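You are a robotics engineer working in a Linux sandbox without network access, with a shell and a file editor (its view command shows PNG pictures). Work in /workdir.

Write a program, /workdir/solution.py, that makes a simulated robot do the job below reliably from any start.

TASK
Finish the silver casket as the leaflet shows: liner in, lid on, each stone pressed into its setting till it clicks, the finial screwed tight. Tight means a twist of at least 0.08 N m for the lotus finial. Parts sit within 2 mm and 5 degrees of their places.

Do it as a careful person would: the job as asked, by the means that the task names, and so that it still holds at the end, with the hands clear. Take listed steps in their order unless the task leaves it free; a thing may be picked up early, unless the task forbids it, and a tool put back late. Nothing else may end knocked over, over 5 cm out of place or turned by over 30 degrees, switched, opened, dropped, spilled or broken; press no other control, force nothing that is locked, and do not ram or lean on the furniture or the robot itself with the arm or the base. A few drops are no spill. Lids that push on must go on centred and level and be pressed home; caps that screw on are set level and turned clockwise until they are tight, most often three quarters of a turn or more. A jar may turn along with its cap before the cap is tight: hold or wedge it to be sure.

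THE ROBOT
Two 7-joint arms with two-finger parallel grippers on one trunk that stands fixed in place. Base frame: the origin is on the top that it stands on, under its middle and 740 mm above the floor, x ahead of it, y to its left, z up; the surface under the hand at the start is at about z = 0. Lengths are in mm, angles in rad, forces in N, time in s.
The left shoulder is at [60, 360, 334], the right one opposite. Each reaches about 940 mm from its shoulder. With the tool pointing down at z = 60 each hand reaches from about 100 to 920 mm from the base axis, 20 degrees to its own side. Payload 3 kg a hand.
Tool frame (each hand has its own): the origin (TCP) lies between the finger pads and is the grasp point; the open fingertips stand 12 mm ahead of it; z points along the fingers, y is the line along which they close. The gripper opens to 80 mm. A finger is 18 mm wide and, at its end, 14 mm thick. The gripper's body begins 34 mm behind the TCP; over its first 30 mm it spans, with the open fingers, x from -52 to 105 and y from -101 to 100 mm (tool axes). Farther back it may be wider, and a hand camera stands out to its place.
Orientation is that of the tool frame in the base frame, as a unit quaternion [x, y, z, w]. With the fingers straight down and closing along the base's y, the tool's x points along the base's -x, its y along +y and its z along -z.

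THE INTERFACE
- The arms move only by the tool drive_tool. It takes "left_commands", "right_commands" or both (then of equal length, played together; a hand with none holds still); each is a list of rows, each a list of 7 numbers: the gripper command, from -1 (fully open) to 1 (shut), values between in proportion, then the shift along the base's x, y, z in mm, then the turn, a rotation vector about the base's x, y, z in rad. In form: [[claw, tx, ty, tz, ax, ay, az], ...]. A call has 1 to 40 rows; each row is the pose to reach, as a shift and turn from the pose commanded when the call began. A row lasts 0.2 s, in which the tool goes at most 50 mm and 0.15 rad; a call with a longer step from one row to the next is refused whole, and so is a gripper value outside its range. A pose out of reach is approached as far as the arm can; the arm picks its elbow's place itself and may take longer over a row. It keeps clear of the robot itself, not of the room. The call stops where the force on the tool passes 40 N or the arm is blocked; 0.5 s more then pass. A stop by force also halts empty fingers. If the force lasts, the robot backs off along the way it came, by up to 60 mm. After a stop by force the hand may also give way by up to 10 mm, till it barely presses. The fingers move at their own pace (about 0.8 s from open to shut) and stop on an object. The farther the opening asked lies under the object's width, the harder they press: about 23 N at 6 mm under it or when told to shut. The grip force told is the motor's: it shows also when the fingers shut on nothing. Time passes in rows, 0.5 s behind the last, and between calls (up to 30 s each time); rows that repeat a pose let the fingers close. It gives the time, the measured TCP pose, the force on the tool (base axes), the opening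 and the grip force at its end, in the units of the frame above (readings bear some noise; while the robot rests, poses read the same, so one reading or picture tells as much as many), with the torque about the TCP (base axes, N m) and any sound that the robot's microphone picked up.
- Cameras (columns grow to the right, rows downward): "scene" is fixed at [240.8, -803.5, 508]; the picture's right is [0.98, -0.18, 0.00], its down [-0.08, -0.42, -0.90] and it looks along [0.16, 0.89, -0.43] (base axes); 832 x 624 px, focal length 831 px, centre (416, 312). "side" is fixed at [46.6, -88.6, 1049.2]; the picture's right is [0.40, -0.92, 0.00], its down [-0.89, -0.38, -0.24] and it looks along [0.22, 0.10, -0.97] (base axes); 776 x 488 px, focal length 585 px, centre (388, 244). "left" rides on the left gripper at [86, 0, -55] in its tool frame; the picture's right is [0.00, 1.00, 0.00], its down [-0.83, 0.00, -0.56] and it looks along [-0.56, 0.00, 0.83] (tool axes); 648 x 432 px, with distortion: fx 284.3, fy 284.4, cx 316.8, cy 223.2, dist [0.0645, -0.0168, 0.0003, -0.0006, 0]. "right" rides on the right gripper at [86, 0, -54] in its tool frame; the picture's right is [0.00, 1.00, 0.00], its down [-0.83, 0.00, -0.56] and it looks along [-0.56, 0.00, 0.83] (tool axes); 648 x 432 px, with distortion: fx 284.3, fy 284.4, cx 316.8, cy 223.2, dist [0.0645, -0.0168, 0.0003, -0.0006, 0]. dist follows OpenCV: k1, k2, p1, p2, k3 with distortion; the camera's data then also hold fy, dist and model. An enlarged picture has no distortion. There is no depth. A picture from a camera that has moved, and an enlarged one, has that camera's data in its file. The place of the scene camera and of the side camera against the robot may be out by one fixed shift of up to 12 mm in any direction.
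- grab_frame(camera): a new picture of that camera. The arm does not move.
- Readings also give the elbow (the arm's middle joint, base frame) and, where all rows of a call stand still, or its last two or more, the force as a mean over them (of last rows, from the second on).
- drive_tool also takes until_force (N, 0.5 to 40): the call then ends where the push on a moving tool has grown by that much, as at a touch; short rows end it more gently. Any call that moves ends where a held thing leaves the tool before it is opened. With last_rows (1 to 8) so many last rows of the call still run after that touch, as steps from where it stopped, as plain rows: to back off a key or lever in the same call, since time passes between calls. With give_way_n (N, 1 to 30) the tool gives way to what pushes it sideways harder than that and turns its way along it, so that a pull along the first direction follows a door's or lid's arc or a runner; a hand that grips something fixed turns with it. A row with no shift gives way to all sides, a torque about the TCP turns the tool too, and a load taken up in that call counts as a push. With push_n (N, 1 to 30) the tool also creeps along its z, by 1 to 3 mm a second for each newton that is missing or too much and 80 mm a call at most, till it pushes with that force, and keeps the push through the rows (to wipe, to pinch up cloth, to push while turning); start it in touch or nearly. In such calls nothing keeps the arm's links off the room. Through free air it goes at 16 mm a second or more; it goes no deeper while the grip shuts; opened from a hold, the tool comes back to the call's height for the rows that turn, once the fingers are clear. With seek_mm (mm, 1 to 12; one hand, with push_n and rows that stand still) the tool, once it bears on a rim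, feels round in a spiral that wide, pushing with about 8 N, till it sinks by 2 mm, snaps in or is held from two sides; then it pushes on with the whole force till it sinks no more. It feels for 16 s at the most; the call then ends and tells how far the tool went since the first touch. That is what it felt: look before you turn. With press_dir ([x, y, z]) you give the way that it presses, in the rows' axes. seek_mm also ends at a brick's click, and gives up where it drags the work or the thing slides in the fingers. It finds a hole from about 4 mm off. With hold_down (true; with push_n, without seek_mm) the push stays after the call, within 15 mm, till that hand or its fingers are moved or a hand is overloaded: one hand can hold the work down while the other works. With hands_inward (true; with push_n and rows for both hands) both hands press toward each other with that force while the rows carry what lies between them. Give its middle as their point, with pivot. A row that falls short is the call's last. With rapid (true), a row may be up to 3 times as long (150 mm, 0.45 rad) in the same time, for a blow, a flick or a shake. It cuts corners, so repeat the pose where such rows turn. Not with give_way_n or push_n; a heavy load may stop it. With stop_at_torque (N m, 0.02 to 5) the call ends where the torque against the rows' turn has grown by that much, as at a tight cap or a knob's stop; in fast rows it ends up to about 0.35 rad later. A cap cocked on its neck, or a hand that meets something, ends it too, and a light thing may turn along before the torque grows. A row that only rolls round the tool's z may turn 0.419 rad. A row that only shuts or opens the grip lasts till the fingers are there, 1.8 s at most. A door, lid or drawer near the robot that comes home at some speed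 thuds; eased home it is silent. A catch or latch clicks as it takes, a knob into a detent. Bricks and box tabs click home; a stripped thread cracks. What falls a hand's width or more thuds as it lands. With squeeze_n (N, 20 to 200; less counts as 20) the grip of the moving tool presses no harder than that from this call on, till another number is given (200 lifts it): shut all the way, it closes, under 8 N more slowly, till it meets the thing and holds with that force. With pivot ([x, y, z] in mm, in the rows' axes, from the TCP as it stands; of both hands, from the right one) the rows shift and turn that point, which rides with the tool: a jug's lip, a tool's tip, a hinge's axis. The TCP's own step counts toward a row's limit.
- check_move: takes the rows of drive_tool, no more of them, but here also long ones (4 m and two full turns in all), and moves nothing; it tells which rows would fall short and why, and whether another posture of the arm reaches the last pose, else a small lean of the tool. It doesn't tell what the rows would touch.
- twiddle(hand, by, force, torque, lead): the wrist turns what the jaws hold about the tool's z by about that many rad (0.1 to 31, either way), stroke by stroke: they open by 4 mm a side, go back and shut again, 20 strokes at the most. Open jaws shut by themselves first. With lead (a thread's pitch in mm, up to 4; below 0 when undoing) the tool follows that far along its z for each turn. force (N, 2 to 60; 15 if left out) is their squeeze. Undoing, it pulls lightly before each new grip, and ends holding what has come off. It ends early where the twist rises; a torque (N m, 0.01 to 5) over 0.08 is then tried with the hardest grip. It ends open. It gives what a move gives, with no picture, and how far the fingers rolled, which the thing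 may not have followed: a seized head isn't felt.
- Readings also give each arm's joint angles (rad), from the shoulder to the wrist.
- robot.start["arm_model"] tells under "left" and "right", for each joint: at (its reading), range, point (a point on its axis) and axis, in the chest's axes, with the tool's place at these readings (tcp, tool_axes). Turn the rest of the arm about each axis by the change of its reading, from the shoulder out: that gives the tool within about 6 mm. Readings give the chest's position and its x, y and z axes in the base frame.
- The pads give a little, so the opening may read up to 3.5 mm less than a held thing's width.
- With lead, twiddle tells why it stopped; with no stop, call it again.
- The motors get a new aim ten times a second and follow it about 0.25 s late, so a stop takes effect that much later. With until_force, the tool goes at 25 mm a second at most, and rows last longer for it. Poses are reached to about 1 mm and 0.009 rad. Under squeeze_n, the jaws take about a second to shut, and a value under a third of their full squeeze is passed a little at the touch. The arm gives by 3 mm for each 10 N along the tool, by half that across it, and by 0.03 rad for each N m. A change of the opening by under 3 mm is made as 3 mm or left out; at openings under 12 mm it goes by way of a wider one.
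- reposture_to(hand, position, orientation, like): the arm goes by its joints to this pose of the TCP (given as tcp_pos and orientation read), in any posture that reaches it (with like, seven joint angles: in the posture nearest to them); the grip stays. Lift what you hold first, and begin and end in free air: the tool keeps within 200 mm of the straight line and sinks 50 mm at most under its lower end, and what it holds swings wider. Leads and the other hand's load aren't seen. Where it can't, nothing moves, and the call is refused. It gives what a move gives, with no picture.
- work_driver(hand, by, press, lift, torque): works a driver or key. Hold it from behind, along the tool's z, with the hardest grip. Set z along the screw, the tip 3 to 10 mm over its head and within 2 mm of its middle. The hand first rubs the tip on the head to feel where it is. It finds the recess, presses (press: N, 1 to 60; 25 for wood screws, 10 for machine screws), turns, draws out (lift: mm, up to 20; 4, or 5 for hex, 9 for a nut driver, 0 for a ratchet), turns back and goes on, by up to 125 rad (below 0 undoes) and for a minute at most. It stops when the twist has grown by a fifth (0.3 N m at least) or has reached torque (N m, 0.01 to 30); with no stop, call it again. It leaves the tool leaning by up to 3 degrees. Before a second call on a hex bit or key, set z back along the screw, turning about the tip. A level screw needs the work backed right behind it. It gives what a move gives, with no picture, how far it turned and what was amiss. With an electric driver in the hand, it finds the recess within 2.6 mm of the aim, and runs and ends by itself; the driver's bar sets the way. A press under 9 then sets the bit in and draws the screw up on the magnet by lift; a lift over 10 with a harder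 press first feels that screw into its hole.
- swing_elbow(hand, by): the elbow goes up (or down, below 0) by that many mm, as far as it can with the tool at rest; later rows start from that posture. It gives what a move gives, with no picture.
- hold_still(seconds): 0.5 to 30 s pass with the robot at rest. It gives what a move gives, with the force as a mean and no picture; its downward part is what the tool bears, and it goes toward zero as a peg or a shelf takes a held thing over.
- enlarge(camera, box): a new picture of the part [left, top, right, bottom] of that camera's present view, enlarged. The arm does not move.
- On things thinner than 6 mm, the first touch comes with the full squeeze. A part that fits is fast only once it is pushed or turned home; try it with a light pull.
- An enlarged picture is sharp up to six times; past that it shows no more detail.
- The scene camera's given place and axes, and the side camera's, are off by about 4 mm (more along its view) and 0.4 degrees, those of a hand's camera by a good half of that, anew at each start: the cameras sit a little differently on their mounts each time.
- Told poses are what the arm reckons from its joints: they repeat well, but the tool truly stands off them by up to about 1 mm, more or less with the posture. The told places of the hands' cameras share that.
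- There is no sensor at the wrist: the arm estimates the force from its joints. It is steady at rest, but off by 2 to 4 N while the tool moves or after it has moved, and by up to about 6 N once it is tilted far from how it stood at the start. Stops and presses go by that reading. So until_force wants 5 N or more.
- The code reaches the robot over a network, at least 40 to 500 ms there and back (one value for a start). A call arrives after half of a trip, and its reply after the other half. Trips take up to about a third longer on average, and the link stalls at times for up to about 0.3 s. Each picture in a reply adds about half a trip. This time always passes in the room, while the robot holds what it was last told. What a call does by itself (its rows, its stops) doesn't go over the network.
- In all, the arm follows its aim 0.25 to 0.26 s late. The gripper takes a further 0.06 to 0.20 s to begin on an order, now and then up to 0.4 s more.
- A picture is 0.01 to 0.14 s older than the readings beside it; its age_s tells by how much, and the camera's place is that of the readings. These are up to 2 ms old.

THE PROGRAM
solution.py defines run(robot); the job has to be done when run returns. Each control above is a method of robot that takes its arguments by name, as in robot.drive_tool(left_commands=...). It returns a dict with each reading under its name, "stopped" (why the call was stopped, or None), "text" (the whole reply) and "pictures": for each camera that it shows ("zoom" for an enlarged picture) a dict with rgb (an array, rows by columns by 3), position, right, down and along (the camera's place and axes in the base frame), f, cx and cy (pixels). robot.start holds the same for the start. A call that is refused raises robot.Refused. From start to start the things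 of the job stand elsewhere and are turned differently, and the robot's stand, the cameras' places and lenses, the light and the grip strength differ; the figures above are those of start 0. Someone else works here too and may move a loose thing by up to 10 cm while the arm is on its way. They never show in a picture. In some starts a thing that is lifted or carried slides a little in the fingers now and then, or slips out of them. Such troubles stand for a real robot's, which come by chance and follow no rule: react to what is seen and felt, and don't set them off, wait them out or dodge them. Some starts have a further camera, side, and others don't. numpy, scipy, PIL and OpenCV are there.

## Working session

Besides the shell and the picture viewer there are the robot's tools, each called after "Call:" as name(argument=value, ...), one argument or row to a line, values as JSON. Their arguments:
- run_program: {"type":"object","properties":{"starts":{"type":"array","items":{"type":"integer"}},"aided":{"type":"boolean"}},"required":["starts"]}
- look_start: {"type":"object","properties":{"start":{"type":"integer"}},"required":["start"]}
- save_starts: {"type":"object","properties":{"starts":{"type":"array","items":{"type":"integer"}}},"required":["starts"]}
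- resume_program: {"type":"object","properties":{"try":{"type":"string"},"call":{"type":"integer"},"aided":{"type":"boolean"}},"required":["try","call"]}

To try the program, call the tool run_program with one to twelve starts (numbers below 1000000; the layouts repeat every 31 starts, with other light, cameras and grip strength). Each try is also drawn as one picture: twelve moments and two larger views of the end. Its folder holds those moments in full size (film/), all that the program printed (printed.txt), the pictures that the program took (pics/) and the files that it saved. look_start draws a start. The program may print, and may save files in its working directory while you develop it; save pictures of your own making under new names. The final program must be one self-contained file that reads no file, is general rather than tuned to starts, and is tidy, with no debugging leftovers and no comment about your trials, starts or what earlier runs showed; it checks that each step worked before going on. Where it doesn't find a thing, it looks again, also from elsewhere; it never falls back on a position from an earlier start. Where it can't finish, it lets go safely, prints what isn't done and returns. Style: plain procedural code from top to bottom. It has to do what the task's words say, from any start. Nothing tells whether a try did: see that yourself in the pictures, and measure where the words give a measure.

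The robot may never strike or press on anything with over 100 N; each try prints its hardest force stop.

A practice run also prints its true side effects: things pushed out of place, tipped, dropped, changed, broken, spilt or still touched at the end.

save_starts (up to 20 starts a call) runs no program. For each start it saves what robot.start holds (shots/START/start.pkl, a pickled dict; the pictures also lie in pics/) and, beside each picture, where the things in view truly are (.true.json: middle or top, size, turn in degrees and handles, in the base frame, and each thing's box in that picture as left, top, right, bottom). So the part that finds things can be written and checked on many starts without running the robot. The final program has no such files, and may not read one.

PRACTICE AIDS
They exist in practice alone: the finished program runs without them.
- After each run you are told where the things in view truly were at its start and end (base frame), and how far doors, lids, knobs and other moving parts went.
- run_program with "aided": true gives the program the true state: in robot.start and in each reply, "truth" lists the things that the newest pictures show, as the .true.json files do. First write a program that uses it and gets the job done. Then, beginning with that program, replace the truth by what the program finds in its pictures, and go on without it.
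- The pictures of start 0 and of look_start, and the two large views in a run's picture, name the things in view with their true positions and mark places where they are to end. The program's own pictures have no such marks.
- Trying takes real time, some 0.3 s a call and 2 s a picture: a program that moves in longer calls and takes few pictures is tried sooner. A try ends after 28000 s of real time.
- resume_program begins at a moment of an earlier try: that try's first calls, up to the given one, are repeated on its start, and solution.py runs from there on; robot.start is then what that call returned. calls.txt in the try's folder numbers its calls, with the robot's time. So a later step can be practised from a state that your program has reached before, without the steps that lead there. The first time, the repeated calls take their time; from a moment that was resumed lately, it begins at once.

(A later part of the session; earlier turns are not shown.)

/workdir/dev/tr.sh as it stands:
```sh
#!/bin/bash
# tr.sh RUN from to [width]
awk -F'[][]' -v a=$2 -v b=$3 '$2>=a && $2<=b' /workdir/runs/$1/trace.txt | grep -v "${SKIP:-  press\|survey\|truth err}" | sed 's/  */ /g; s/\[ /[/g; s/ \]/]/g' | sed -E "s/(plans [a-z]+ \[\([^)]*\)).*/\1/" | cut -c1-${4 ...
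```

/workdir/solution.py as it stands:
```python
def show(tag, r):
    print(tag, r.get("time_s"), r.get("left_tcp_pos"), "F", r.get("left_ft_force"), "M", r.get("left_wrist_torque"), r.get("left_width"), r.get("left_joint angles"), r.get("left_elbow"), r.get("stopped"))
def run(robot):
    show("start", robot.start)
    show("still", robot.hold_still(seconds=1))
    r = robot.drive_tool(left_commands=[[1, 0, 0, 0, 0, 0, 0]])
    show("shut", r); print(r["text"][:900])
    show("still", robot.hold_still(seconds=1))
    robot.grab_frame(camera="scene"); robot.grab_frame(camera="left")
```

```bash
cd /workdir/dev; SKIP='  press\|truth err\|stone garnet' ./tr.sh 049_start71 640 1130 170 | grep -v swivel | head -70
```

```text
[652] survey [('boa', 0.83, 282, -126), ('gar', 0.58, 120, -50), ('gar', 0.57, 264, -234), ('gar', 0.57, 164, -24), ('gar', 0.55, 108, -206), ('fin', 0.41, 223, -60)]
[652] plan garnet [120. -50. 5.] ('r', 4.4, True, 105, 0, 0, 22)
[667] cannot reach right [142.92 -137.55 60.2] row 1 (row 1: joint 1, 4 at its end (1 is at the shoulder); short by 10.0 mm and 0.0 rad; another posture of the arm reac
[676] move fell short right [119.7 -50.6 60.2] 16.87 0.0 True
[676] plan garnet [118.27 -49.08 4.48] ('r', 3.7, True, 105, 0, 0, 22)
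[688] cannot reach right [140.44 -136.55 59.3] row 1 (row 1: joint 1, 4 at its end (1 is at the shoulder); short by 6.0 mm and 0.0 rad; another posture of the arm reach
[698] move fell short right [117.6 -49.5 59.3] 15.58 0.18 True
[698] plan garnet [118.23 -48.63 4.37] ('r', 3.9, True, 105, 0, 0, 22)
[721] move fell short right [118.5 -48.9 58.8] 29.82 0.44 True
[721] plan garnet [118.33 -49.13 4.59] ('r', 4.0, True, 105, 0, 0, 22)
[727] no clear swing right [178.33 -49.14 150.] 360
[730] no clear swing right [400. -150. 400.] 360
[732] move fell short right [430. -250. 430.] 501.55 0.0 True
[749] cannot reach right [141.1 -136.22 59.5] row 1 (row 1: joint 1, 4 at its end (1 is at the shoulder); short by 6.0 mm and 0.0 rad; another posture of the arm reach
[759] move fell short right [118.5 -49.1 59.5] 16.15 0.34 True
[759] plan garnet [118.2 -48.69 4.35] ('r', 4.8, True, 105, 0, 0, 22)
[771] cannot reach right [140.87 -135.19 59.3] row 1 (row 1: joint 1, 4 at its end (1 is at the shoulder); short by 6.0 mm and 0.0 rad; another posture of the arm reach
[781] move fell short right [117.4 -48.3 59.3] 13.78 0.23 True
[781] plan garnet [118.21 -48.65 4.27] ('r', 4.3, True, 105, 0, 0, 22)
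[790] cannot reach right [140.48 -136.52 58.9] row 1 (row 1: joint 1, 4 at its end (1 is at the shoulder); short by 6.0 mm and 0.0 rad; another posture of the arm reach
[800] move fell short right [117.5 -49.5 58.9] 17.52 0.16 True
[800] plan garnet [118.37 -48.85 4.5] ('r', 4.1, True, 105, 0, 0, 22)
[813] cannot reach right [141.69 -136.49 59.] row 1 (row 1: joint 1, 4 at its end (1 is at the shoulder); short by 6.0 mm and 0.0 rad; another posture of the arm reach
[822] move fell short right [118.6 -49.5 59.] 14.91 0.15 True
[822] plan garnet [118.23 -48.61 4.36] ('r', 6.0, True, 105, 0, 0, 22)
[834] cannot reach right [140.79 -135.79 58.8] row 1 (row 1: joint 1, 4 at its end (1 is at the shoulder); short by 6.0 mm and 0.0 rad; another posture of the arm reach
[844] move fell short right [117.7 -48.8 58.8] 10.49 0.37 True
[844] plan garnet [118.18 -48.83 4.35] ('r', 7.2, True, 105, 0, 0, 22)
[856] gripped garnet width 10.4 off [-0.18 0.33 -0.13]
[867] shape lid [262.31 58.14 45.73 89.45 0.34] [1.0]
[867] in hand garnet slid 0.31
[878] stone down (0, 0, 0) [-0.02 0.08 1.24] [0.1 0.1 -0.7]
[904] !! drive_tool snap 
[904] pressed True [-0.6 0.19 0.19] [-0.9 -3.3 15.]
[905] plan garnet [264. -234. 5.] ('l', 1.8, True, 255, 0, 0, 22)
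[913] no clear swing left [324. -234. 150.] 360
[930] plan garnet [262.96 -232.92 5.11] ('l', 1.2, True, 255, 0, 0, 22)
[942] gripped garnet width 10.4 off [-0.06 -0.19 -0.09]
[954] shape lid [263.46 58.72 46.52 90.05 0.14] [0.83]
[954] in hand garnet slid 0.4
[965] stone down (0, 0, 0) [-0. -0.3 1.39] [0.6 0.2 1.5]
[987] !! drive_tool snap 
[987] pressed True [-0.14 0.24 0.08] [-1.5 0.9 13.9]
[989] plan garnet [164. -24. 5.] ('l', 1.9, True, 165, 0, 0, 22)
[1004] plan garnet [164.15 -21.46 4.75] ('l', 2.0, True, 165, 0, 0, 22)
[1019] gripped garnet width 10.6 off [-0.45 0.26 -0.24]
[1030] shape lid [262.2 59.97 46.29 90.02 0.19] [0.92]
[1030] in hand garnet slid -0.53
[1041] stone down (0, 0, 0) [0.21 -0.15 2.69] [-1.1 3.3 4.1]
[1050] stone down [1. 0. 0.] [1.01 -0.55 2.89] [2.5 0.3 5.6]
[1060] stone down [-1. 0. 0.] [-0.69 0.25 2.69] [2. 1.1 5.2]
[1069] stone down [0.5 0.87 0.] [0.61 0.95 2.69] [-0.6 1.1 6.2]
[1078] stone down [-0.5 -0.87 0.] [0.01 -0.65 1.19] [0.5 -1.1 1.8]
[1100] !! drive_tool snap 
[1100] pressed True [0.31 -1.15 0.24] [-1.7 0.7 12.5]
[1102] plan garnet [108. -206. 5.] ('l', 6.5, False, 30, 40, 40, 22)
[1117] plan garnet [108.84 -206.22 4.98] ('l', 6.5, False, 30, 40, 40, 22)
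```

```bash
cd /workdir/dev; SKIP='  press\|truth err\|swivel\|finial scores' ./tr.sh 049_start69 1418 2020 170 | head -60; for s in 68 69 73; do grep -h -B3 "slipped" ../runs/049_start$s/trace.txt | sed 's/  */ /g' | cut -c1-120; done
```

```text
[1418] plan finial [425.66 -14.94 10.3] ('l', 10.1, False, 55, -27, 55, 34)
[1434] shape finial [430.31 1.21 11.18 78.48 90.97] [0.84]
[1434] plan finial [424.89 -14.9 10.89] ('l', 10.9, False, 56, -33, 55, 34)
[1448] gripped finial width 20.2 off [0.26 -0.29 -0.09]
[1451] ways down [(0.9, 391, -23), (1.1, 351, -61), (1.3, 369, -113), (1.3, 403, 31)] 4
[1457] swing refused left [391.04 -22.94 150.] [1.18 0.58 -0.12 1.8 -0.49 1.58 -0.48] it found no way there; nothing moved
[1463] !! reposture_to None stopped (left hand): the held thing left the tool; the commanded pose is now the measured one
[1463] slipped
[1490] no clear swing right [170. -760. 430.] 360
[1518] survey [('fin', 0.85, 379, 18), ('boa', 0.82, 224, -98)]
[1518] plan finial [379. 18. 10.3] ('l', 9.4, False, 360, -20, 55, 31)
[1541] shape finial [394.03 18.91 10.77 -9.5 91.66] [0.93]
[1541] plan finial [377.07 17.79 10.28] ('l', 8.9, False, 4, -20, 55, 31)
[1554] gripped finial width 19.9 off [-0.09 -0.17 -0.05]
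[1558] ways down [(0.9, 393, -22), (1.0, 355, -59), (1.2, 373, -111), (1.4, 403, 32)] 4
[1576] put down [392.24 -16.09 0. 100.61 0.] tilt 55
[1576] plan finial [392.24 -16.09 17.] ('r', 0.8, True, 360, 0, 0, 31)
[1582] no clear swing left [170. 760. 430.] 360
[1609] shape finial [392.84 -20.43 0.14 7.69 0.8] [0.86]
[1609] plan finial [393.06 -20.49 17.14] ('r', 0.2, True, 360, 0, 0, 30)
[1623] gripped finial width 19.6 off [0.25 -0.01 -0.14]
[1630] !! reposture_to thud stopped (right hand): the held thing left the tool; the commanded pose is now the measured one
[1630] slipped
[1665] survey [('boa', 0.81, 224, -98), ('fin', 0.47, 374, -275)]
[1665] plan finial [374.17 -274.98 10.3] ('l', 23.4, False, 325, 0, 0, 80)
[1674] no clear swing left [385.77 -257.2 150.] 360
[1691] shape finial [364.59 -304.45 8.66 -135.27 90.14] [0.17, 0.29, 0.17, 0.26, 0.26, 0.19, 0.36, 0.26]
[1702] no clear swing left [170. 760. 430.] 360
[1731] no clear swing right [170. -760. 430.] 360
[1761] survey [('boa', 0.81, 224, -98), ('fin', 0.45, 379, 1)]
[1761] plan finial [378.77 0.64 10.3] ('l', 12.3, False, 220, -27, 55, 31)
[1782] shape finial [373.39 1.85 -0.12 1.21 1.47] [0.87]
[1782] plan finial [373.03 1.59 16.87] ('l', 2.6, True, 15, 0, 0, 31)
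[1803] shape finial [374.27 3.11 0.17 0.99 0.87] [0.89]
[1803] plan finial [374.53 3.12 17.17] ('l', 1.8, True, 15, 0, 0, 31)
[1815] gripped finial width 19.9 off [0.19 -0.12 -0.07]
[1831] shape lid [260.83 110.53 45.81 89.9 0.12] [0.85]
[1831] in hand finial [-0.11 0.14 -0.22] 0.77
[1841] finial down [0.67 -0.31 5.76]
[1889] twist 12.6 12.6 None [262.4 110.2 95.7] 32.2
[1939] twist 12.6 12.6 None [262.4 109.3 93.9] 32.2
[1995] twist 12.6 11.83 the twist at the wrist rose to the torque asked for [262.5 109.3 92.1] 32.2
[2008] twist 12.6 0.04 the twist at the wrist rose to the torque asked for [261.3 109.9 92.3] 32.2
[134] gripped liner width 5.9 off [-0.23 -0.32 0.48]
[138] ways down [(-0.7, 409, 157), (0.8, 440, -178), (4.0, 316, 276), (6.6, 142, -1)] 4
[142] !! reposture_to thud stopped (left hand): the held thing left the tool; the commanded pose is now the measured one
[142] slipped
--
[533] gripped turquoise width 14.4 off [0.12 0.15 0.08]
[536] ways down [(-2.5, 390, 244), (-1.9, 100, 144), (-1.9, 100, 144), (-0.9, 100, 144)] 4
[544] !! reposture_to thud stopped (right hand): the held thing left the tool; the commanded pose is now the measured on
[544] slipped
[125] ways down [(-2.8, 378, 252), (-2.4, 378, 252), (-2.3, 378, 252), (-0.6, 98, 140)] 4
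[128] swing refused right [377.8 252.04 150. ] [0.95 0.75 0.1 1.42 0.25 1.17 0.9 ] it found no way there; nothing moved
[137] !! reposture_to thud stopped (right hand): the held thing left the tool; the commanded pose is now the measured on
[137] slipped
--
[1451] ways down [(0.9, 391, -23), (1.1, 351, -61), (1.3, 369, -113), (1.3, 403, 31)] 4
[1457] swing refused left [391.04 -22.94 150. ] [ 1.18 0.58 -0.12 1.8 -0.49 1.58 -0.48] it found no way there; nothing m
[1463] !! reposture_to None stopped (left hand): the held thing left the tool; the commanded pose is now the measured on
[1463] slipped
--
[1609] plan finial [393.06 -20.49 17.14] ('r', 0.2, True, 360, 0, 0, 30)
[1623] gripped finial width 19.6 off [ 0.25 -0.01 -0.14]
[1630] !! reposture_to thud stopped (right hand): the held thing left the tool; the commanded pose is now the measured o
[1630] slipped
[1223] plan garnet [220.79 189.47 4.63] ('r', 0.6, True, 270, 0, 0, 22)
[1234] gripped garnet width 10.5 off [-0.09 -0.06 -0.22]
[1241] !! reposture_to thud stopped (right hand): the held thing left the tool; the commanded pose is now the measured o
[1241] slipped
```

```bash
cd /workdir/dev; ls ../runs/049_start69/pics | grep png | grep -v zoom | tr '\n' ' '; grep -h "] survey" ../runs/04[79]_*/trace.txt ../runs/03[79]_*/trace.txt | grep -o "('fin', [0-9.]*" | cut -d' ' -f2 | sort -n | tr '\n' ' '
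```

```text
000_left.png 000_right.png 000_scene.png 000_side.png 025_right.png 032_right.png 037_right.png 044_left.png 048_left.png 055_left.png 060_left.png 1100_right.png 1104_right.png 1108_right.png 1112_right.png 1121_left.png 1126_left.png 1130_left.png 1134_left.png 113_right.png 117_right.png 1202_right.png 1206_right.png 1210_right.png 1215_left.png 1219_left.png 1223_left.png 1227_left.png 122_right.png 1256_right.png 1260_right.png 1264_right.png 1268_right.png 126_right.png 1277_left.png 1281_left.png 1285_left.png 1289_left.png 137_left.png 142_left.png 146_left.png 151_left.png 572_right.png 576_right.png 580_right.png 586_left.png 590_left.png 594_left.png 598_left.png 0.36 0.38 0.39 0.41 0.42 0.43 0.43 0.44 0.45 0.47 0.48 0.66 0.68 0.68 0.69 0.72 0.72 0.73 0.73 0.74 0.74 0.75 0.75 0.75 0.76 0.77 0.77 0.78 0.78 0.78 0.78 0.78 0.79 0.79 0.79 0.79 0.79 0.8 0.8 0.8 0.8 0.8 0.81 0.81 0.81 0.81 0.81 0.81 0.81 0.82 0.82 0.82 0.82 0.82 0.82 0.82 0.83 0.83 0.83 0.83 0.85 0.85 0.85 0.86 0.86 0.86 0.86 0.86 0.87 0.88 0.88 0.89 
```

```bash
cd /workdir/dev; for t in ../runs/04[79]_*/trace.txt ../runs/03[79]_*/trace.txt; do awk -v r=$(basename $(dirname $t)) '/\] survey/{ if (match($0, /\(.fin., 0\.[0-5][0-9]*, -?[0-9]+, -?[0-9]+/)) {s=s " " $1 substr($0,RSTART+7,RLENGTH-7)} } /shape finial/{ if (s!="") {q=$0; gsub(/ +/," ",q); print r, s, "->", substr(q,1,75); s=""} }' $t; done
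```

```text
049_start69  [1665] 0.47, 374, -275 -> [1691] shape finial [ 364.59 -304.45 8.66 -135.27 90.14] [0.17, 0.29, 0.17,
049_start69  [1761] 0.45, 379, 1 -> [1782] shape finial [373.39 1.85 -0.12 1.21 1.47] [0.87]
049_start71  [59] 0.44, 218, -71 [652] 0.41, 223, -60 -> [1245] shape finial [244.84 -64.38 17.05 17.4 90.1 ] [0.14, 0.2, 0.05, 0.12
049_start71  [1291] 0.36, 241, -84 -> [1312] shape finial [258.12 -76.52 18.74 -16.39 90.63] [0.91]
037_start40  [57] 0.48, 357, -300 -> [1338] shape finial [ 344.45 -320.19 8.87 -153.59 91.43] [0.18, 0.11, 0.06,
037_start40  [1387] 0.42, 216, -71 -> [1407] shape finial [208.91 -48.57 16.14 -26.41 89.18] [0.4, 0.47, 0.48, 0.
037_start40  [1453] 0.38, 239, -80 -> [1475] shape finial [256.23 -73.37 18.28 49.47 90.25] [0.76]
```

```bash
cd /workdir; ls dev dev/src; cat dev/build.sh; wc -l dev/src/*.py; cat dev/src/90_main.py
```

```text
dev:
_a.py
_b.py
_c.py
_e.py
_x.py
a1.py
base.py
build.sh
c1.py
c2.py
c3.py
c4.py
c5.py
c6.py
e1.py
e2.py
e3.py
e4.py
e5.py
e6.py
e7.py
e8.py
e9.py
ed.py
k004.npy
lid004.npy
mont.py
off.py
p1.py
p2.py
resume.sh
sol.py
src
src_bak11
src_bak12
st.py
sum.sh
sv.py
t.py
t1.py
t2.py
t_all.py
t_all2.py
t_box.py
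t_cal.py
t_false.py
t_fin.py
t_fin2.py
t_held.py
t_ov.py
t_plan.py
t_res.py
t_seq.py
t_shape.py
t_st.py
t_survey.py
t_why.py
tr.sh
vis.py
x1.py
x10.py
x2.py
x3.py
x4.py
x5.py
x6.py
x7.py
x8.py
x9.py

dev/src:
00_head.py
05_parts.py
10_kin.py
20_room.py
30_move.py
40_see.py
45_fit.py
50_survey.py
55_measure.py
60_plan.py
70_handle.py
80_assemble.py
90_main.py
99_trace.py
#!/bin/bash
# build.sh [final]  -> /workdir/solution.py (and dev/sol.py for offline use)
cd /workdir/dev
cat src/*.py > sol.py
if [ "$1" = final ]; then grep -v '#D$' sol.py > ../solution.py; else cp sol.py ../solution.py; fi
[ -n "$2" ] && cat "$2" >> ../solution.py
python3 -c "import ast;ast.parse(open('/workdir/solution.py').read())"
   91 dev/src/00_head.py
   70 dev/src/05_parts.py
   85 dev/src/10_kin.py
  104 dev/src/20_room.py
  276 dev/src/30_move.py
   65 dev/src/40_see.py
  146 dev/src/45_fit.py
  244 dev/src/50_survey.py
  231 dev/src/55_measure.py
  265 dev/src/60_plan.py
  149 dev/src/70_handle.py
  213 dev/src/80_assemble.py
   68 dev/src/90_main.py
   21 dev/src/99_trace.py
 2028 total
# ---------------------------------------------------------------- the job

# Each step: the part, what it goes on, its place there, and how far it stands proud at first.
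STEPS = ([("liner", "casket", (0, 0, 16), 0), ("lid", "casket", (0, 0, 46), 0)]
         + [(kind, "lid", (*at, LID_TOP), 1.5) for kind in STONES for at in SETTINGS[kind]]
         + [("finial", "lid", (0, 0, BOSS_TOP), 4)])


def begin(robot):
    start = robot.start
    state.clear()
    state.update(robot=robot, now=start, heard="", parts=[], missing=[], surveys=0, held=None, steps=list(STEPS), random=np.random.default_rng(0),
                 arms=start["arm_model"], chest=np.array(start["chest position"], float),
                 opening={hand: 80.0 for hand in HANDS}, parked={hand: False for hand in HANDS},
                 refused={hand: [] for hand in HANDS})
    state["lens"] = {hand: start["pictures"][hand] for hand in HANDS}
    state["told mount"] = {hand: inverse(tool(hand)) @ told_camera(state["lens"][hand]) for hand in HANDS}
    state["mount"] = dict(state["told mount"])
    unseen = np.clip(1.5 * (MAP_X - 340), 90, 275) + 900 * (MAP_X > 740)
    state["ground"] = np.maximum(robot_heights(), unseen).astype(np.float32)
    map_obstacles()


def prepare():
    """Calibrates the hand cameras, maps the bench and makes sure of the casket's place."""
    for hand in HANDS:
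        hand_back_off(hand)
    for hand in HANDS:
        calibrate(hand)
    for _ in range(4):
        survey()
        for casket in parts_of("casket"):
            if inspect(casket):
                return
            state["missing"].append(("casket", middle(casket)))
            casket["set"] = False
    raise Stuck("the casket is not to be seen")


def assemble():
    while state["steps"]:
        keep()  #D
        kind, host, at, proud = state["steps"][0]
        install(dict(kind=kind, host=parts_of(host)[0], at=at, proud=proud, detours=0))
        state["steps"].pop(0)


def withdraw():
    """Lowers whatever is still held until it rests, lets go and lifts the hands clear."""
    if state["held"]:
        hand, state["held"] = state["held"][0], None
        for _ in range(6):
            if lower(hand, 80, stride=2.5, force=7):
                break
        set_opening(hand, reading(hand, "width") + 12)
    map_obstacles()
    for hand in HANDS:
        come_out(hand)


def run(robot):
    begin(robot)
    try:
        prepare()
        assemble()
    except (Stuck, robot.Refused) as reason:
        print(f"Stopped: {reason}. Not done:", ", ".join(step[0] for step in state["steps"]))
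    withdraw()
```

```bash
cd /workdir; cat dev/src/50_survey.py; cat dev/src/70_handle.py
```

```text
# ---------------------------------------------------------------- surveying the bench

def squares(z):
    """The middles of the map's squares at the height z."""
    return np.dstack([MAP_X, MAP_Y, np.full(MAP_X.shape, z)])


def colours_at(view, points):
    """A view's log colours at a sheet of points, and where the view shows them."""
    pixels = project(view, points)
    return sample(view["log"], pixels), sample(view["free"], pixels) > 0


def from_above(view, z):
    """The same for the map's squares at the height z, less the bench's own colour."""
    colours, shown = colours_at(view, squares(z))
    middle = shown & (MAP_X > 40) & (MAP_X < 420) & (np.abs(MAP_Y) < 390)
    return colours - np.median(colours[middle if middle.sum() > 500 else shown], 0), shown


def consensus(maps, shown, share=0.5):
    """On each square, the value that this share of the views that show it stay under."""
    ordered = np.sort(np.where(shown, maps, np.inf), 0)
    place = np.maximum(np.sum(shown, 0) - 1, 0) * share
    pair = [np.take_along_axis(ordered, index.astype(int)[None], 0)[0] for index in (np.floor(place), np.ceil(place))]
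    return np.where(np.any(shown, 0), (pair[0] + pair[1]) / 2, 0).astype(np.float32)


def edge_field(views, points):
    """The edges that the views agree on at a sheet of points, their directions as doubled angles."""
    field, weight = 0, 0.5
    for view in views:
        colours, shown = colours_at(view, points)
        gx, gy = cv2.Sobel(colours, -1, 0, 1) / 8, cv2.Sobel(colours, -1, 1, 0) / 8
        doubled = ((gx + 1j * gy) ** 2).mean(2)
        shown = cv2.erode(shown.astype(np.uint8), disc(2))
        field, weight = field + shown * doubled / (np.abs(doubled) + 0.04 ** 2), weight + shown
    return field / weight


def outline_scores(field, edges, yaws):
    """For each square the best match of the edges with the field, and the yaw that gives it."""
    reach = int(np.abs(edges[:, 0, :2]).max() * 1.5 / CELL) + 2
    field = [cv2.GaussianBlur(part.astype(np.float32), (0, 0), 0.6) for part in (field.real, field.imag)]
    best, best_yaws = np.full(field[0].shape, -np.inf, np.float32), 0 * field[0]
    for yaw in yaws:
        points, along = (edges[..., :2] @ [1, 1j] * np.exp(1j * np.radians(yaw))).T
        kernel = np.zeros((2 * reach + 1,) * 2, np.complex64)
        np.add.at(kernel, (np.rint(points.real / CELL).astype(int) + reach,
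                           np.rint(points.imag / CELL).astype(int) + reach), -along ** 2 / len(edges))
        scores = cv2.filter2D(field[0], -1, kernel.real.copy()) + cv2.filter2D(field[1], -1, kernel.imag.copy())
        best_yaws[scores > best] = yaw
        best = np.maximum(best, scores)
    return best, best_yaws


def peaks(scores, count, spacing, least):
    """The squares with the highest scores, at least spacing apart."""
    scores, found = scores.copy(), []
    while len(found) < count and scores.max() > least:
        at = np.unravel_index(scores.argmax(), scores.shape)
        found.append(at)
        scores[np.hypot(MAP_X - MAP_X[at], MAP_Y - MAP_Y[at]) < spacing] = -np.inf
    return found


def covered(part, margin):
    mask = np.any([footprint(apply(part["pose"], solid)) for solid in SOLIDS[part["kind"]]], 0)
    return cv2.dilate(mask.astype(np.uint8), disc(margin)) > 0


def blurred(image, sigma):
    return cv2.GaussianBlur(image.astype(np.float32), (0, 0), sigma / CELL)


def standing_out(image, size):
    """How far each patch of that size exceeds its surroundings."""
    return blurred(image, size / 4) - blurred(image, size * 1.2)


def leaflet_heights(bright):
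    """The slopes of the leaflets, whose front edges show as long steps from dark to bright."""
    step = cv2.filter2D(bright, -1, np.float32([[-0.2]] * 5 + [[0.2]] * 5)).clip(-0.3, 0.3)
    scores, yaws = outline_scores(step + 0j, line((0, -210, 0), (0, 210, 0)), np.arange(-15, 16, 1.5))
    heights = 1.75 * (MAP_X - 600)
    for at in peaks(scores * (MAP_X > 350) * (MAP_X < 560), 3, 380, 0.08):
        offset = (MAP_X - MAP_X[at] + 1j * (MAP_Y - MAP_Y[at])) * np.exp(-1j * np.radians(yaws[at]))
        heights = np.maximum(heights, 1.75 * (offset.real + 3) - 30 * np.maximum(np.abs(offset.imag) - 220, 0))
    return heights.clip(0, 272) + 900 * (MAP_X > 690)


def other_work(yellow, casket):
    """The heights of the neighbours' work to both sides, and of their wooden rests near by."""
    rests = (blurred(yellow, 3) - blurred(yellow, 70) > 0.14).astype(np.uint8)
    rests = cv2.morphologyEx(cv2.morphologyEx(rests, cv2.MORPH_CLOSE, disc(8)), cv2.MORPH_OPEN, disc(16))
    away = np.abs(MAP_Y - casket[1, 3])
    rests = (16 * rests + 27 * cv2.erode(rests, disc(10))) * (away > 300)       # what they bear stands back from the rim
    return np.max([rests, np.clip(1.4 * (away - 450), 0, 210),
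                   np.clip(1.75 * (MAP_X - 490), 0, 272) * (away > 400)], 0)


def doubts(kind):
    """A weight for each square that is low where a close look did not find a thing of that kind."""
    weights = np.ones(MAP_X.shape)
    for x, y, _ in (place for other, place in state["missing"] if other == kind):
        weights[np.hypot(MAP_X - x, MAP_Y - y) < 14] *= 0.6
    return weights


def resting_planes():
    """The planes, in the casket's frame, that a box may lie on in it, on its rim or leaning against it."""
    planes = [shift(z=16), shift(z=52)]
    for way in np.arange(0, 360, 22.5):
        reach = apply(turn(z=-way), EDGES["casket"][:, 0])[:, 0].max()
        rests = [(1, tilt) for tilt in range(25, 78, 10)]
        if way % 45 == 0:
            rests += [(share, tilt) for share in (1, 0.5, 0) for tilt in (-12, -24, -36)]
        planes += [turn(z=way) @ shift(share * reach, 0, 52) @ turn(y=tilt) for share, tilt in rests]
    return np.array(planes)


def find_fallen(views, kind, casket):
    """The best match on each of those planes for a liner or a lid that has fallen on the casket."""
    steps = np.arange(-150, 151, CELL)
    sheet = lattice(steps, steps, [EDGES[kind][0, 0, 2]]).reshape(len(steps), -1, 3)
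    weights, found = doubts(kind), []
    for plane in casket["pose"] @ resting_planes():
        facing = [view for view in views if unit(apply(inverse(plane), view["camera"][:3, 3]))[2] > 0.35]
        if facing:
            points = apply(plane, sheet)
            colours, shown = map(np.array, zip(*[colours_at(view, points) for view in facing]))
            tint = consensus(colours @ np.float32(HUES["amethyst"]), shown)
            blue = blurred(tint - np.median(tint), 15) > 0.25
            scores, yaws = outline_scores(edge_field(facing, points), EDGES[kind], range(0, 180, 4))
            scores *= (blue == (kind == "liner")) * (np.abs(sheet).max(2) < 85) * (points[..., 2] > 20) * weights[cells(points)]
            at = np.unravel_index(scores.argmax(), scores.shape)
            found.append(dict(kind=kind, score=scores[at], pose=plane @ shift(*sheet[at][:2]) @ turn(z=yaws[at])))
    return found


def find_boxes(views, kinds, allowed, blue, casket=None):
    """Finds the large things of these kinds by their outlines, each where no other lies."""
    found = []
    for kind in kinds:
        scores, yaws = outline_scores(edge_field(views, squares(EDGES[kind][0, 0, 2])), EDGES[kind], range(0, 180, 3))
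        scores *= (allowed & (blue == (kind == "liner"))) * doubts(kind)
        at = np.unravel_index(scores.argmax(), scores.shape)
        options = [dict(kind=kind, score=scores[at], pose=shift(MAP_X[at], MAP_Y[at]) @ turn(z=yaws[at]))]
        if kind in ("liner", "lid") and scores[at] < 0.35:
            options += find_fallen(views, kind, casket)
        best = max(options, key=lambda part: part["score"])
        if best["score"] > 0.18:
            found.append(best)
            allowed = allowed & ~covered(best, 30)
    return found


def find_finial(views, allowed, floor):
    """Finds the finial by its outline, and by its standing out from its surroundings in all views."""
    flank = np.array([[z - 16, radius, 0] for radius, z in FINIAL_PROFILE])
    outline = [line(p * [1, side, 1], q * [1, side, 1], 2) for p, q in zip(flank, flank[1:]) for side in (1, -1)]
    outline = np.vstack(outline + [line((-16, -9, 0), (-16, 9, 0), 2)])
    scores, yaws = outline_scores(edge_field(views, squares(floor + 12)), outline, range(0, 360, 10))
    contrasts, seen = [], []
    for colours, shown in (from_above(view, floor + 14) for view in views):
        grey = np.uint8(np.clip(128 + 60 * colours.mean(2), 0, 255))
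        contrasts.append(blurred(np.minimum(cv2.absdiff(grey, cv2.medianBlur(grey, 25)) / 60, 0.4), 5))
        seen.append(cv2.erode(shown.astype(np.uint8), disc(10)) > 0)
    contrast = consensus(contrasts, seen, 0.3)
    room = distance_within(cv2.morphologyEx(allowed.astype(np.uint8), cv2.MORPH_CLOSE, disc(14)))
    scores = (scores + contrast - blurred(contrast, 25)) * allowed * np.minimum(room / 30, 1) * doubts("finial")
    return [dict(kind="finial", score=scores[at],
                 pose=shift(MAP_X[at], MAP_Y[at], floor[at] + 10.3) @ turn(z=yaws[at]) @ shift(x=-16) @ turn(y=90))
            for at in peaks(scores * np.where(floor < 10, 1, 0.5), 1, 25, 0.12)]


def find_small(views, allowed, floor):
    """Finds the stones by their colours, and the finial where there is no such colour."""
    colours, shown = map(np.array, zip(*[from_above(view, floor + 6) for view in views]))
    found, colourless = [], allowed
    for kind, hue in HUES.items():
        tint = consensus(colours @ np.float32(hue), shown, 0.62)
        scores = standing_out(tint, 12) * allowed * doubts(kind)
        colourless = colourless & (standing_out(tint, 16) < 0.12)
        for at in peaks(scores, 5, 18 if kind == "turquoise" else 11, 0.2):
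            found.append(dict(kind=kind, score=scores[at], pose=shift(MAP_X[at], MAP_Y[at], floor[at])))
    return found + find_finial(views, colourless, floor)


def read_bench(views, done):
    """Maps the bench from the views and lists the things of the job, with those that are done."""
    colours, shown = map(np.array, zip(*[from_above(view, 6) for view in views]))
    blue = blurred(consensus(colours @ np.float32(HUES["amethyst"]), shown), 15) > 0.25
    leaflets = leaflet_heights(consensus(colours.mean(3), shown))
    allowed = (MAP_X > -45) & shown.any(0) & (robot_heights() < 30) & (leaflets < 12)
    parts = sorted(done, key=lambda part: part["pose"][2, 3]) or find_boxes(views, ["casket"], allowed & (MAP_X < 500), blue)
    if not parts:
        return []
    parts[0]["set"] = True
    others = other_work(consensus(colours @ np.float32([0.5, 0.5, -1]), shown), parts[0]["pose"])
    state["ground"] = np.max([leaflets, others, robot_heights()], 0).astype(np.float32)
    allowed &= others < 30
    missing = [kind for kind in ("liner", "board", "lid") if kind not in [part["kind"] for part in parts]]
    parts = parts + find_boxes(views, missing, allowed & ~covered(parts[0], 30), blue, parts[0])
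    floor = 0 * MAP_X
    for part in parts:
        if part["kind"] in ("board", "casket") or part["kind"] == "lid" and part.get("set"):
            base = apply(part["pose"], SOLIDS[part["kind"]][0])
            floor[footprint(base)] = base[:, 2].max()
            allowed |= footprint(base)
        else:
            allowed &= ~covered(part, 7 if part["kind"] in STONES else 2)
    return parts + find_small(views, allowed, floor)


VIEWPOINTS = (      # where the right and the left hand's cameras look down from
    ([(370, -330), (370, -90), (200, -190)], [(200, 190), (370, 150), (370, 400), (250, 620)]),
    ([(300, -420), (300, -150), (150, -90), (400, 20)], [(150, 90), (300, 250), (330, 520), (150, 640)]))


def survey():
    """Looks over the whole bench, from other places than the last time, and lists the loose parts anew."""
    views = []
    for hand, spots in zip(("right", "left"), VIEWPOINTS[state["surveys"] % 2]):
        for x, y in spots:
            targets = [shift(x, y, 370) @ downward(yaw, 33) @ shift(-86, 0, 54) for yaw in range(0, 360, 30)]
            if travel_to_any(targets, hands=[hand]):
                state["opening"][hand] = 8
                nudge(hand, (0, 0, 0), rest=2)
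                views.append(wide_view(hand))
    state["surveys"] += 1
    found = read_bench(views, [part for part in state["parts"] if part.get("set")]) if views else []
    state["parts"] = []
    for part in sorted(found, key=lambda part: (not part.get("set"), -part["score"])):
        if len(parts_of(part["kind"])) < len(SETTINGS.get(part["kind"], "1")):
            state["parts"].append(part)
    trace("survey", [(p["kind"][:3], round(float(p["score"]), 2), *np.round(middle(p)[:2]).astype(int).tolist()) for p in state["parts"] if not p.get("set")])  #D
    map_obstacles()


def parts_of(kind):
    return [part for part in state["parts"] if part["kind"] == kind]


# ---------------------------------------------------------------- taking up and putting down

def foreseen(hand, T):
    """The view that a hand's camera will have when the tool is at T, without a picture."""
    view = dict(state["lens"][hand], tool=T, camera=T @ state["mount"][hand], opening=state["opening"][hand])
    return past_load(dict(view, free=unobstructed(view)))


def in_sight(view, points):
    """The share of the points that a view has in plain sight."""
    return sample(view["free"], project(view, points)[:, None]).mean()


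def slant(view, part):
    """How far from the vertical a view looks at a part; None if it does not have the whole part in plain sight."""
    ray = np.linspace(middle(part), view["camera"][:3, 3], 30)[2:]
    if in_sight(view, middle(part) + 1.3 * (corners(part) - middle(part))) == 1 and (ray[:, 2] > state["heights"][2][cells(ray)]).all():
        return np.degrees(np.arccos(unit(ray[-1] - ray[0])[2]))
    return None


def side_steps(hand, part):
    """Tool poses a step from the present one that show a part from other directions: for a large
    part the fullest view, for a small one the steepest and the flattest view that can be had."""
    hover = tool(hand)
    axes = np.array([unit(np.cross(hover[:3, 1], (0, 0, -1))), hover[:3, 1], (0, 0, 1)])
    steps = [step for step in lattice(range(-90, 91, 30), (0, -70, 70), (0, 30)) if step[:2].any()]
    views = [foreseen(hand, shift(*step @ axes) @ hover) for step in steps]
    if part["kind"] in CORNERS:
        slants = [slant(view, part) for view in views]
        faults = [[np.inf if angle is None else abs(angle - best) for angle in slants] for best in (5, 62)]
    else:
        rim = apply(part["pose"], EDGES[part["kind"]][:, 0])
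        faults = [[-40 * in_sight(view, rim) + np.linalg.norm(step - (-70, 0, 0)) / 6 for view, step in zip(views, steps)]]
    places = []
    for costs in faults + np.linalg.norm(steps, axis=1) / 10:
        tools = (views[i]["tool"] for i in np.argsort(costs)[:20] if np.isfinite(costs[i]))
        places.append(next((T for T in tools if way_is_clear(hand, T)), None))
    return [T for T in places if T is not None]


def look_from_above(hand, part):
    """Measures the part under the hand, from there and from a step or two aside."""
    hover, views = tool(hand), []
    for place in side_steps(hand, part) + [hover]:
        if views and place is not hover:
            move(hand, hover, stride=25)
        move(hand, place, stride=25, rest=2)
        views.append(past_load(view_of(hand, part)))
    return locate(part, views)


def inspect(part):
    """Measures a part from wherever a hand can look down on it. False if it is not there."""
    targets = [shift(*middle(part)) @ shift(z=height) @ downward(yaw, tilt)
               for yaw in range(0, 360, 30) for tilt in (0, 30) for height in (70, 120)]
    map_obstacles()
    hand = travel_to_any(targets, costs=[T[2, 3] / 40 for T in targets])
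    if hand:
        map_obstacles(without=part if part["kind"] in CORNERS else None)
        set_opening(hand, 60)
    return bool(hand) and look_from_above(hand, part)


def approach(part, job):
    """Brings a hand over a part and measures it there. Gives the plan for taking it up, or None
    if the part is not there or out of the hands' reach."""
    hand, looks = None, 0
    for _ in range(14):
        plan, height = best_plan(part, job, hand, looks ** 2), hover_height(part)
        trace("plan", part["kind"], middle(part), plan and (plan["hand"][0], round(float(plan["cost"]), 1), plan["final"], round(heading(plan["tool"]) + 180), round(np.degrees(np.arcsin(plan["tool"][2, 0]))), plan["after"], round(plan["opening"])))  #D
        if plan is None and looks:
            break
        if plan is None:
            there = inspect(part)
        else:
            gap, angle = apart(tool(plan["hand"]), above(plan["tool"], height))
            if plan["hand"] == hand and gap < 12 and angle < 10:
                return plan
            hand = plan["hand"] if travel(plan["hand"], plan["tool"], plan["q"], height) else None
            if hand is None:
                continue
            set_opening(hand, max(plan["opening"], 40))
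            there = look_from_above(hand, part)
        if not there:
            state["missing"].append((part["kind"], middle(part)))
            survey()
            return None
        looks += 1
    part["score"] = 0       # others of its kind come first
    return None


def squared(part, T):
    """A part's pose once the fingers of the tool at T have turned it square to their pads."""
    if part["kind"] in ROUND or lean(part["pose"]) > 8:
        return part["pose"]
    return part["pose"] @ turn(z=(heading(T) - heading(part["pose"]) + 45) % 90 - 45)


def take_up(hand, part, target, opening):
    """Grips a part from above and lifts it. False if something is in the fingers' way or the grip fails."""
    entry = shift(*part["pose"][:3, 2] * 22 * askew(part)) @ target      # a leaning box is entered along its axis
    height = tool(hand)[2, 3] - entry[2, 3]
    state["opening"][hand] = opening
    settle(hand, above(entry, height), within=1.0)
    if not (lower(hand, height - 6) or lower(hand, 5, stride=1.2)):
        settle(hand, target, within=0.5, until_force=9)
        set_opening(hand, 0)
        trace("gripped", part["kind"], "width", reading(hand, "width"), "off", difference(target, tool(hand))[0])  #D
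        hold = inverse(tool(hand)) @ squared(part, tool(hand))
        hold[1, 3] -= apply(hold, (0, 0, GRIPS[part["kind"]][0]))[1]
        if holds(hand, part):
            nudge(hand, (0, 0, 12), stride=3, rest=2)
            if holds(hand, part):
                state["held"] = (hand, part, hold)
            else:
                trace("grip lost", reading(hand, "width"))  #D
                lower(hand, 12, stride=1.5, force=6)
        if not state["held"]:
            set_opening(hand, opening)
    else: trace("blocked", difference(target, tool(hand))[0])  #D
    nudge(hand, (0, 0, target[2, 3] + 45 - tool(hand)[2, 3]), stride=12)
    return bool(state["held"])


def let_go(by):
    """Opens the holding hand a little and draws it straight up."""
    hand, part, hold = state["held"]
    part["pose"], state["held"] = tool(hand) @ hold, None
    set_opening(hand, reading(hand, "width") + by)
    nudge(hand, (0, 0, 24), stride=6)


def put_down(job, tilt):
    """Sets the held part down on a free spot, the tool at that tilt or as near it as can be."""
    hand, part, _ = state["held"]
    for share in (1, 0.85, 0.6, 0):
        for target, q in ways_down(job, tilt * share)[:5]:
            if travel(hand, target, q, 25):
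                if not lower(hand, tool(hand)[2, 3] - target[2, 3] - 5, force=8):
                    lower(hand, 5.4, stride=1, force=6)
                let_go(by=12)
                part["pose"] = rested(part, part["pose"], state["heights"][2][cells(middle(part))])
                trace("put down", show(part["pose"]), "tilt", tilt * share)  #D
                return
    raise Stuck(f"there is no room to put the {part['kind']} down")
```

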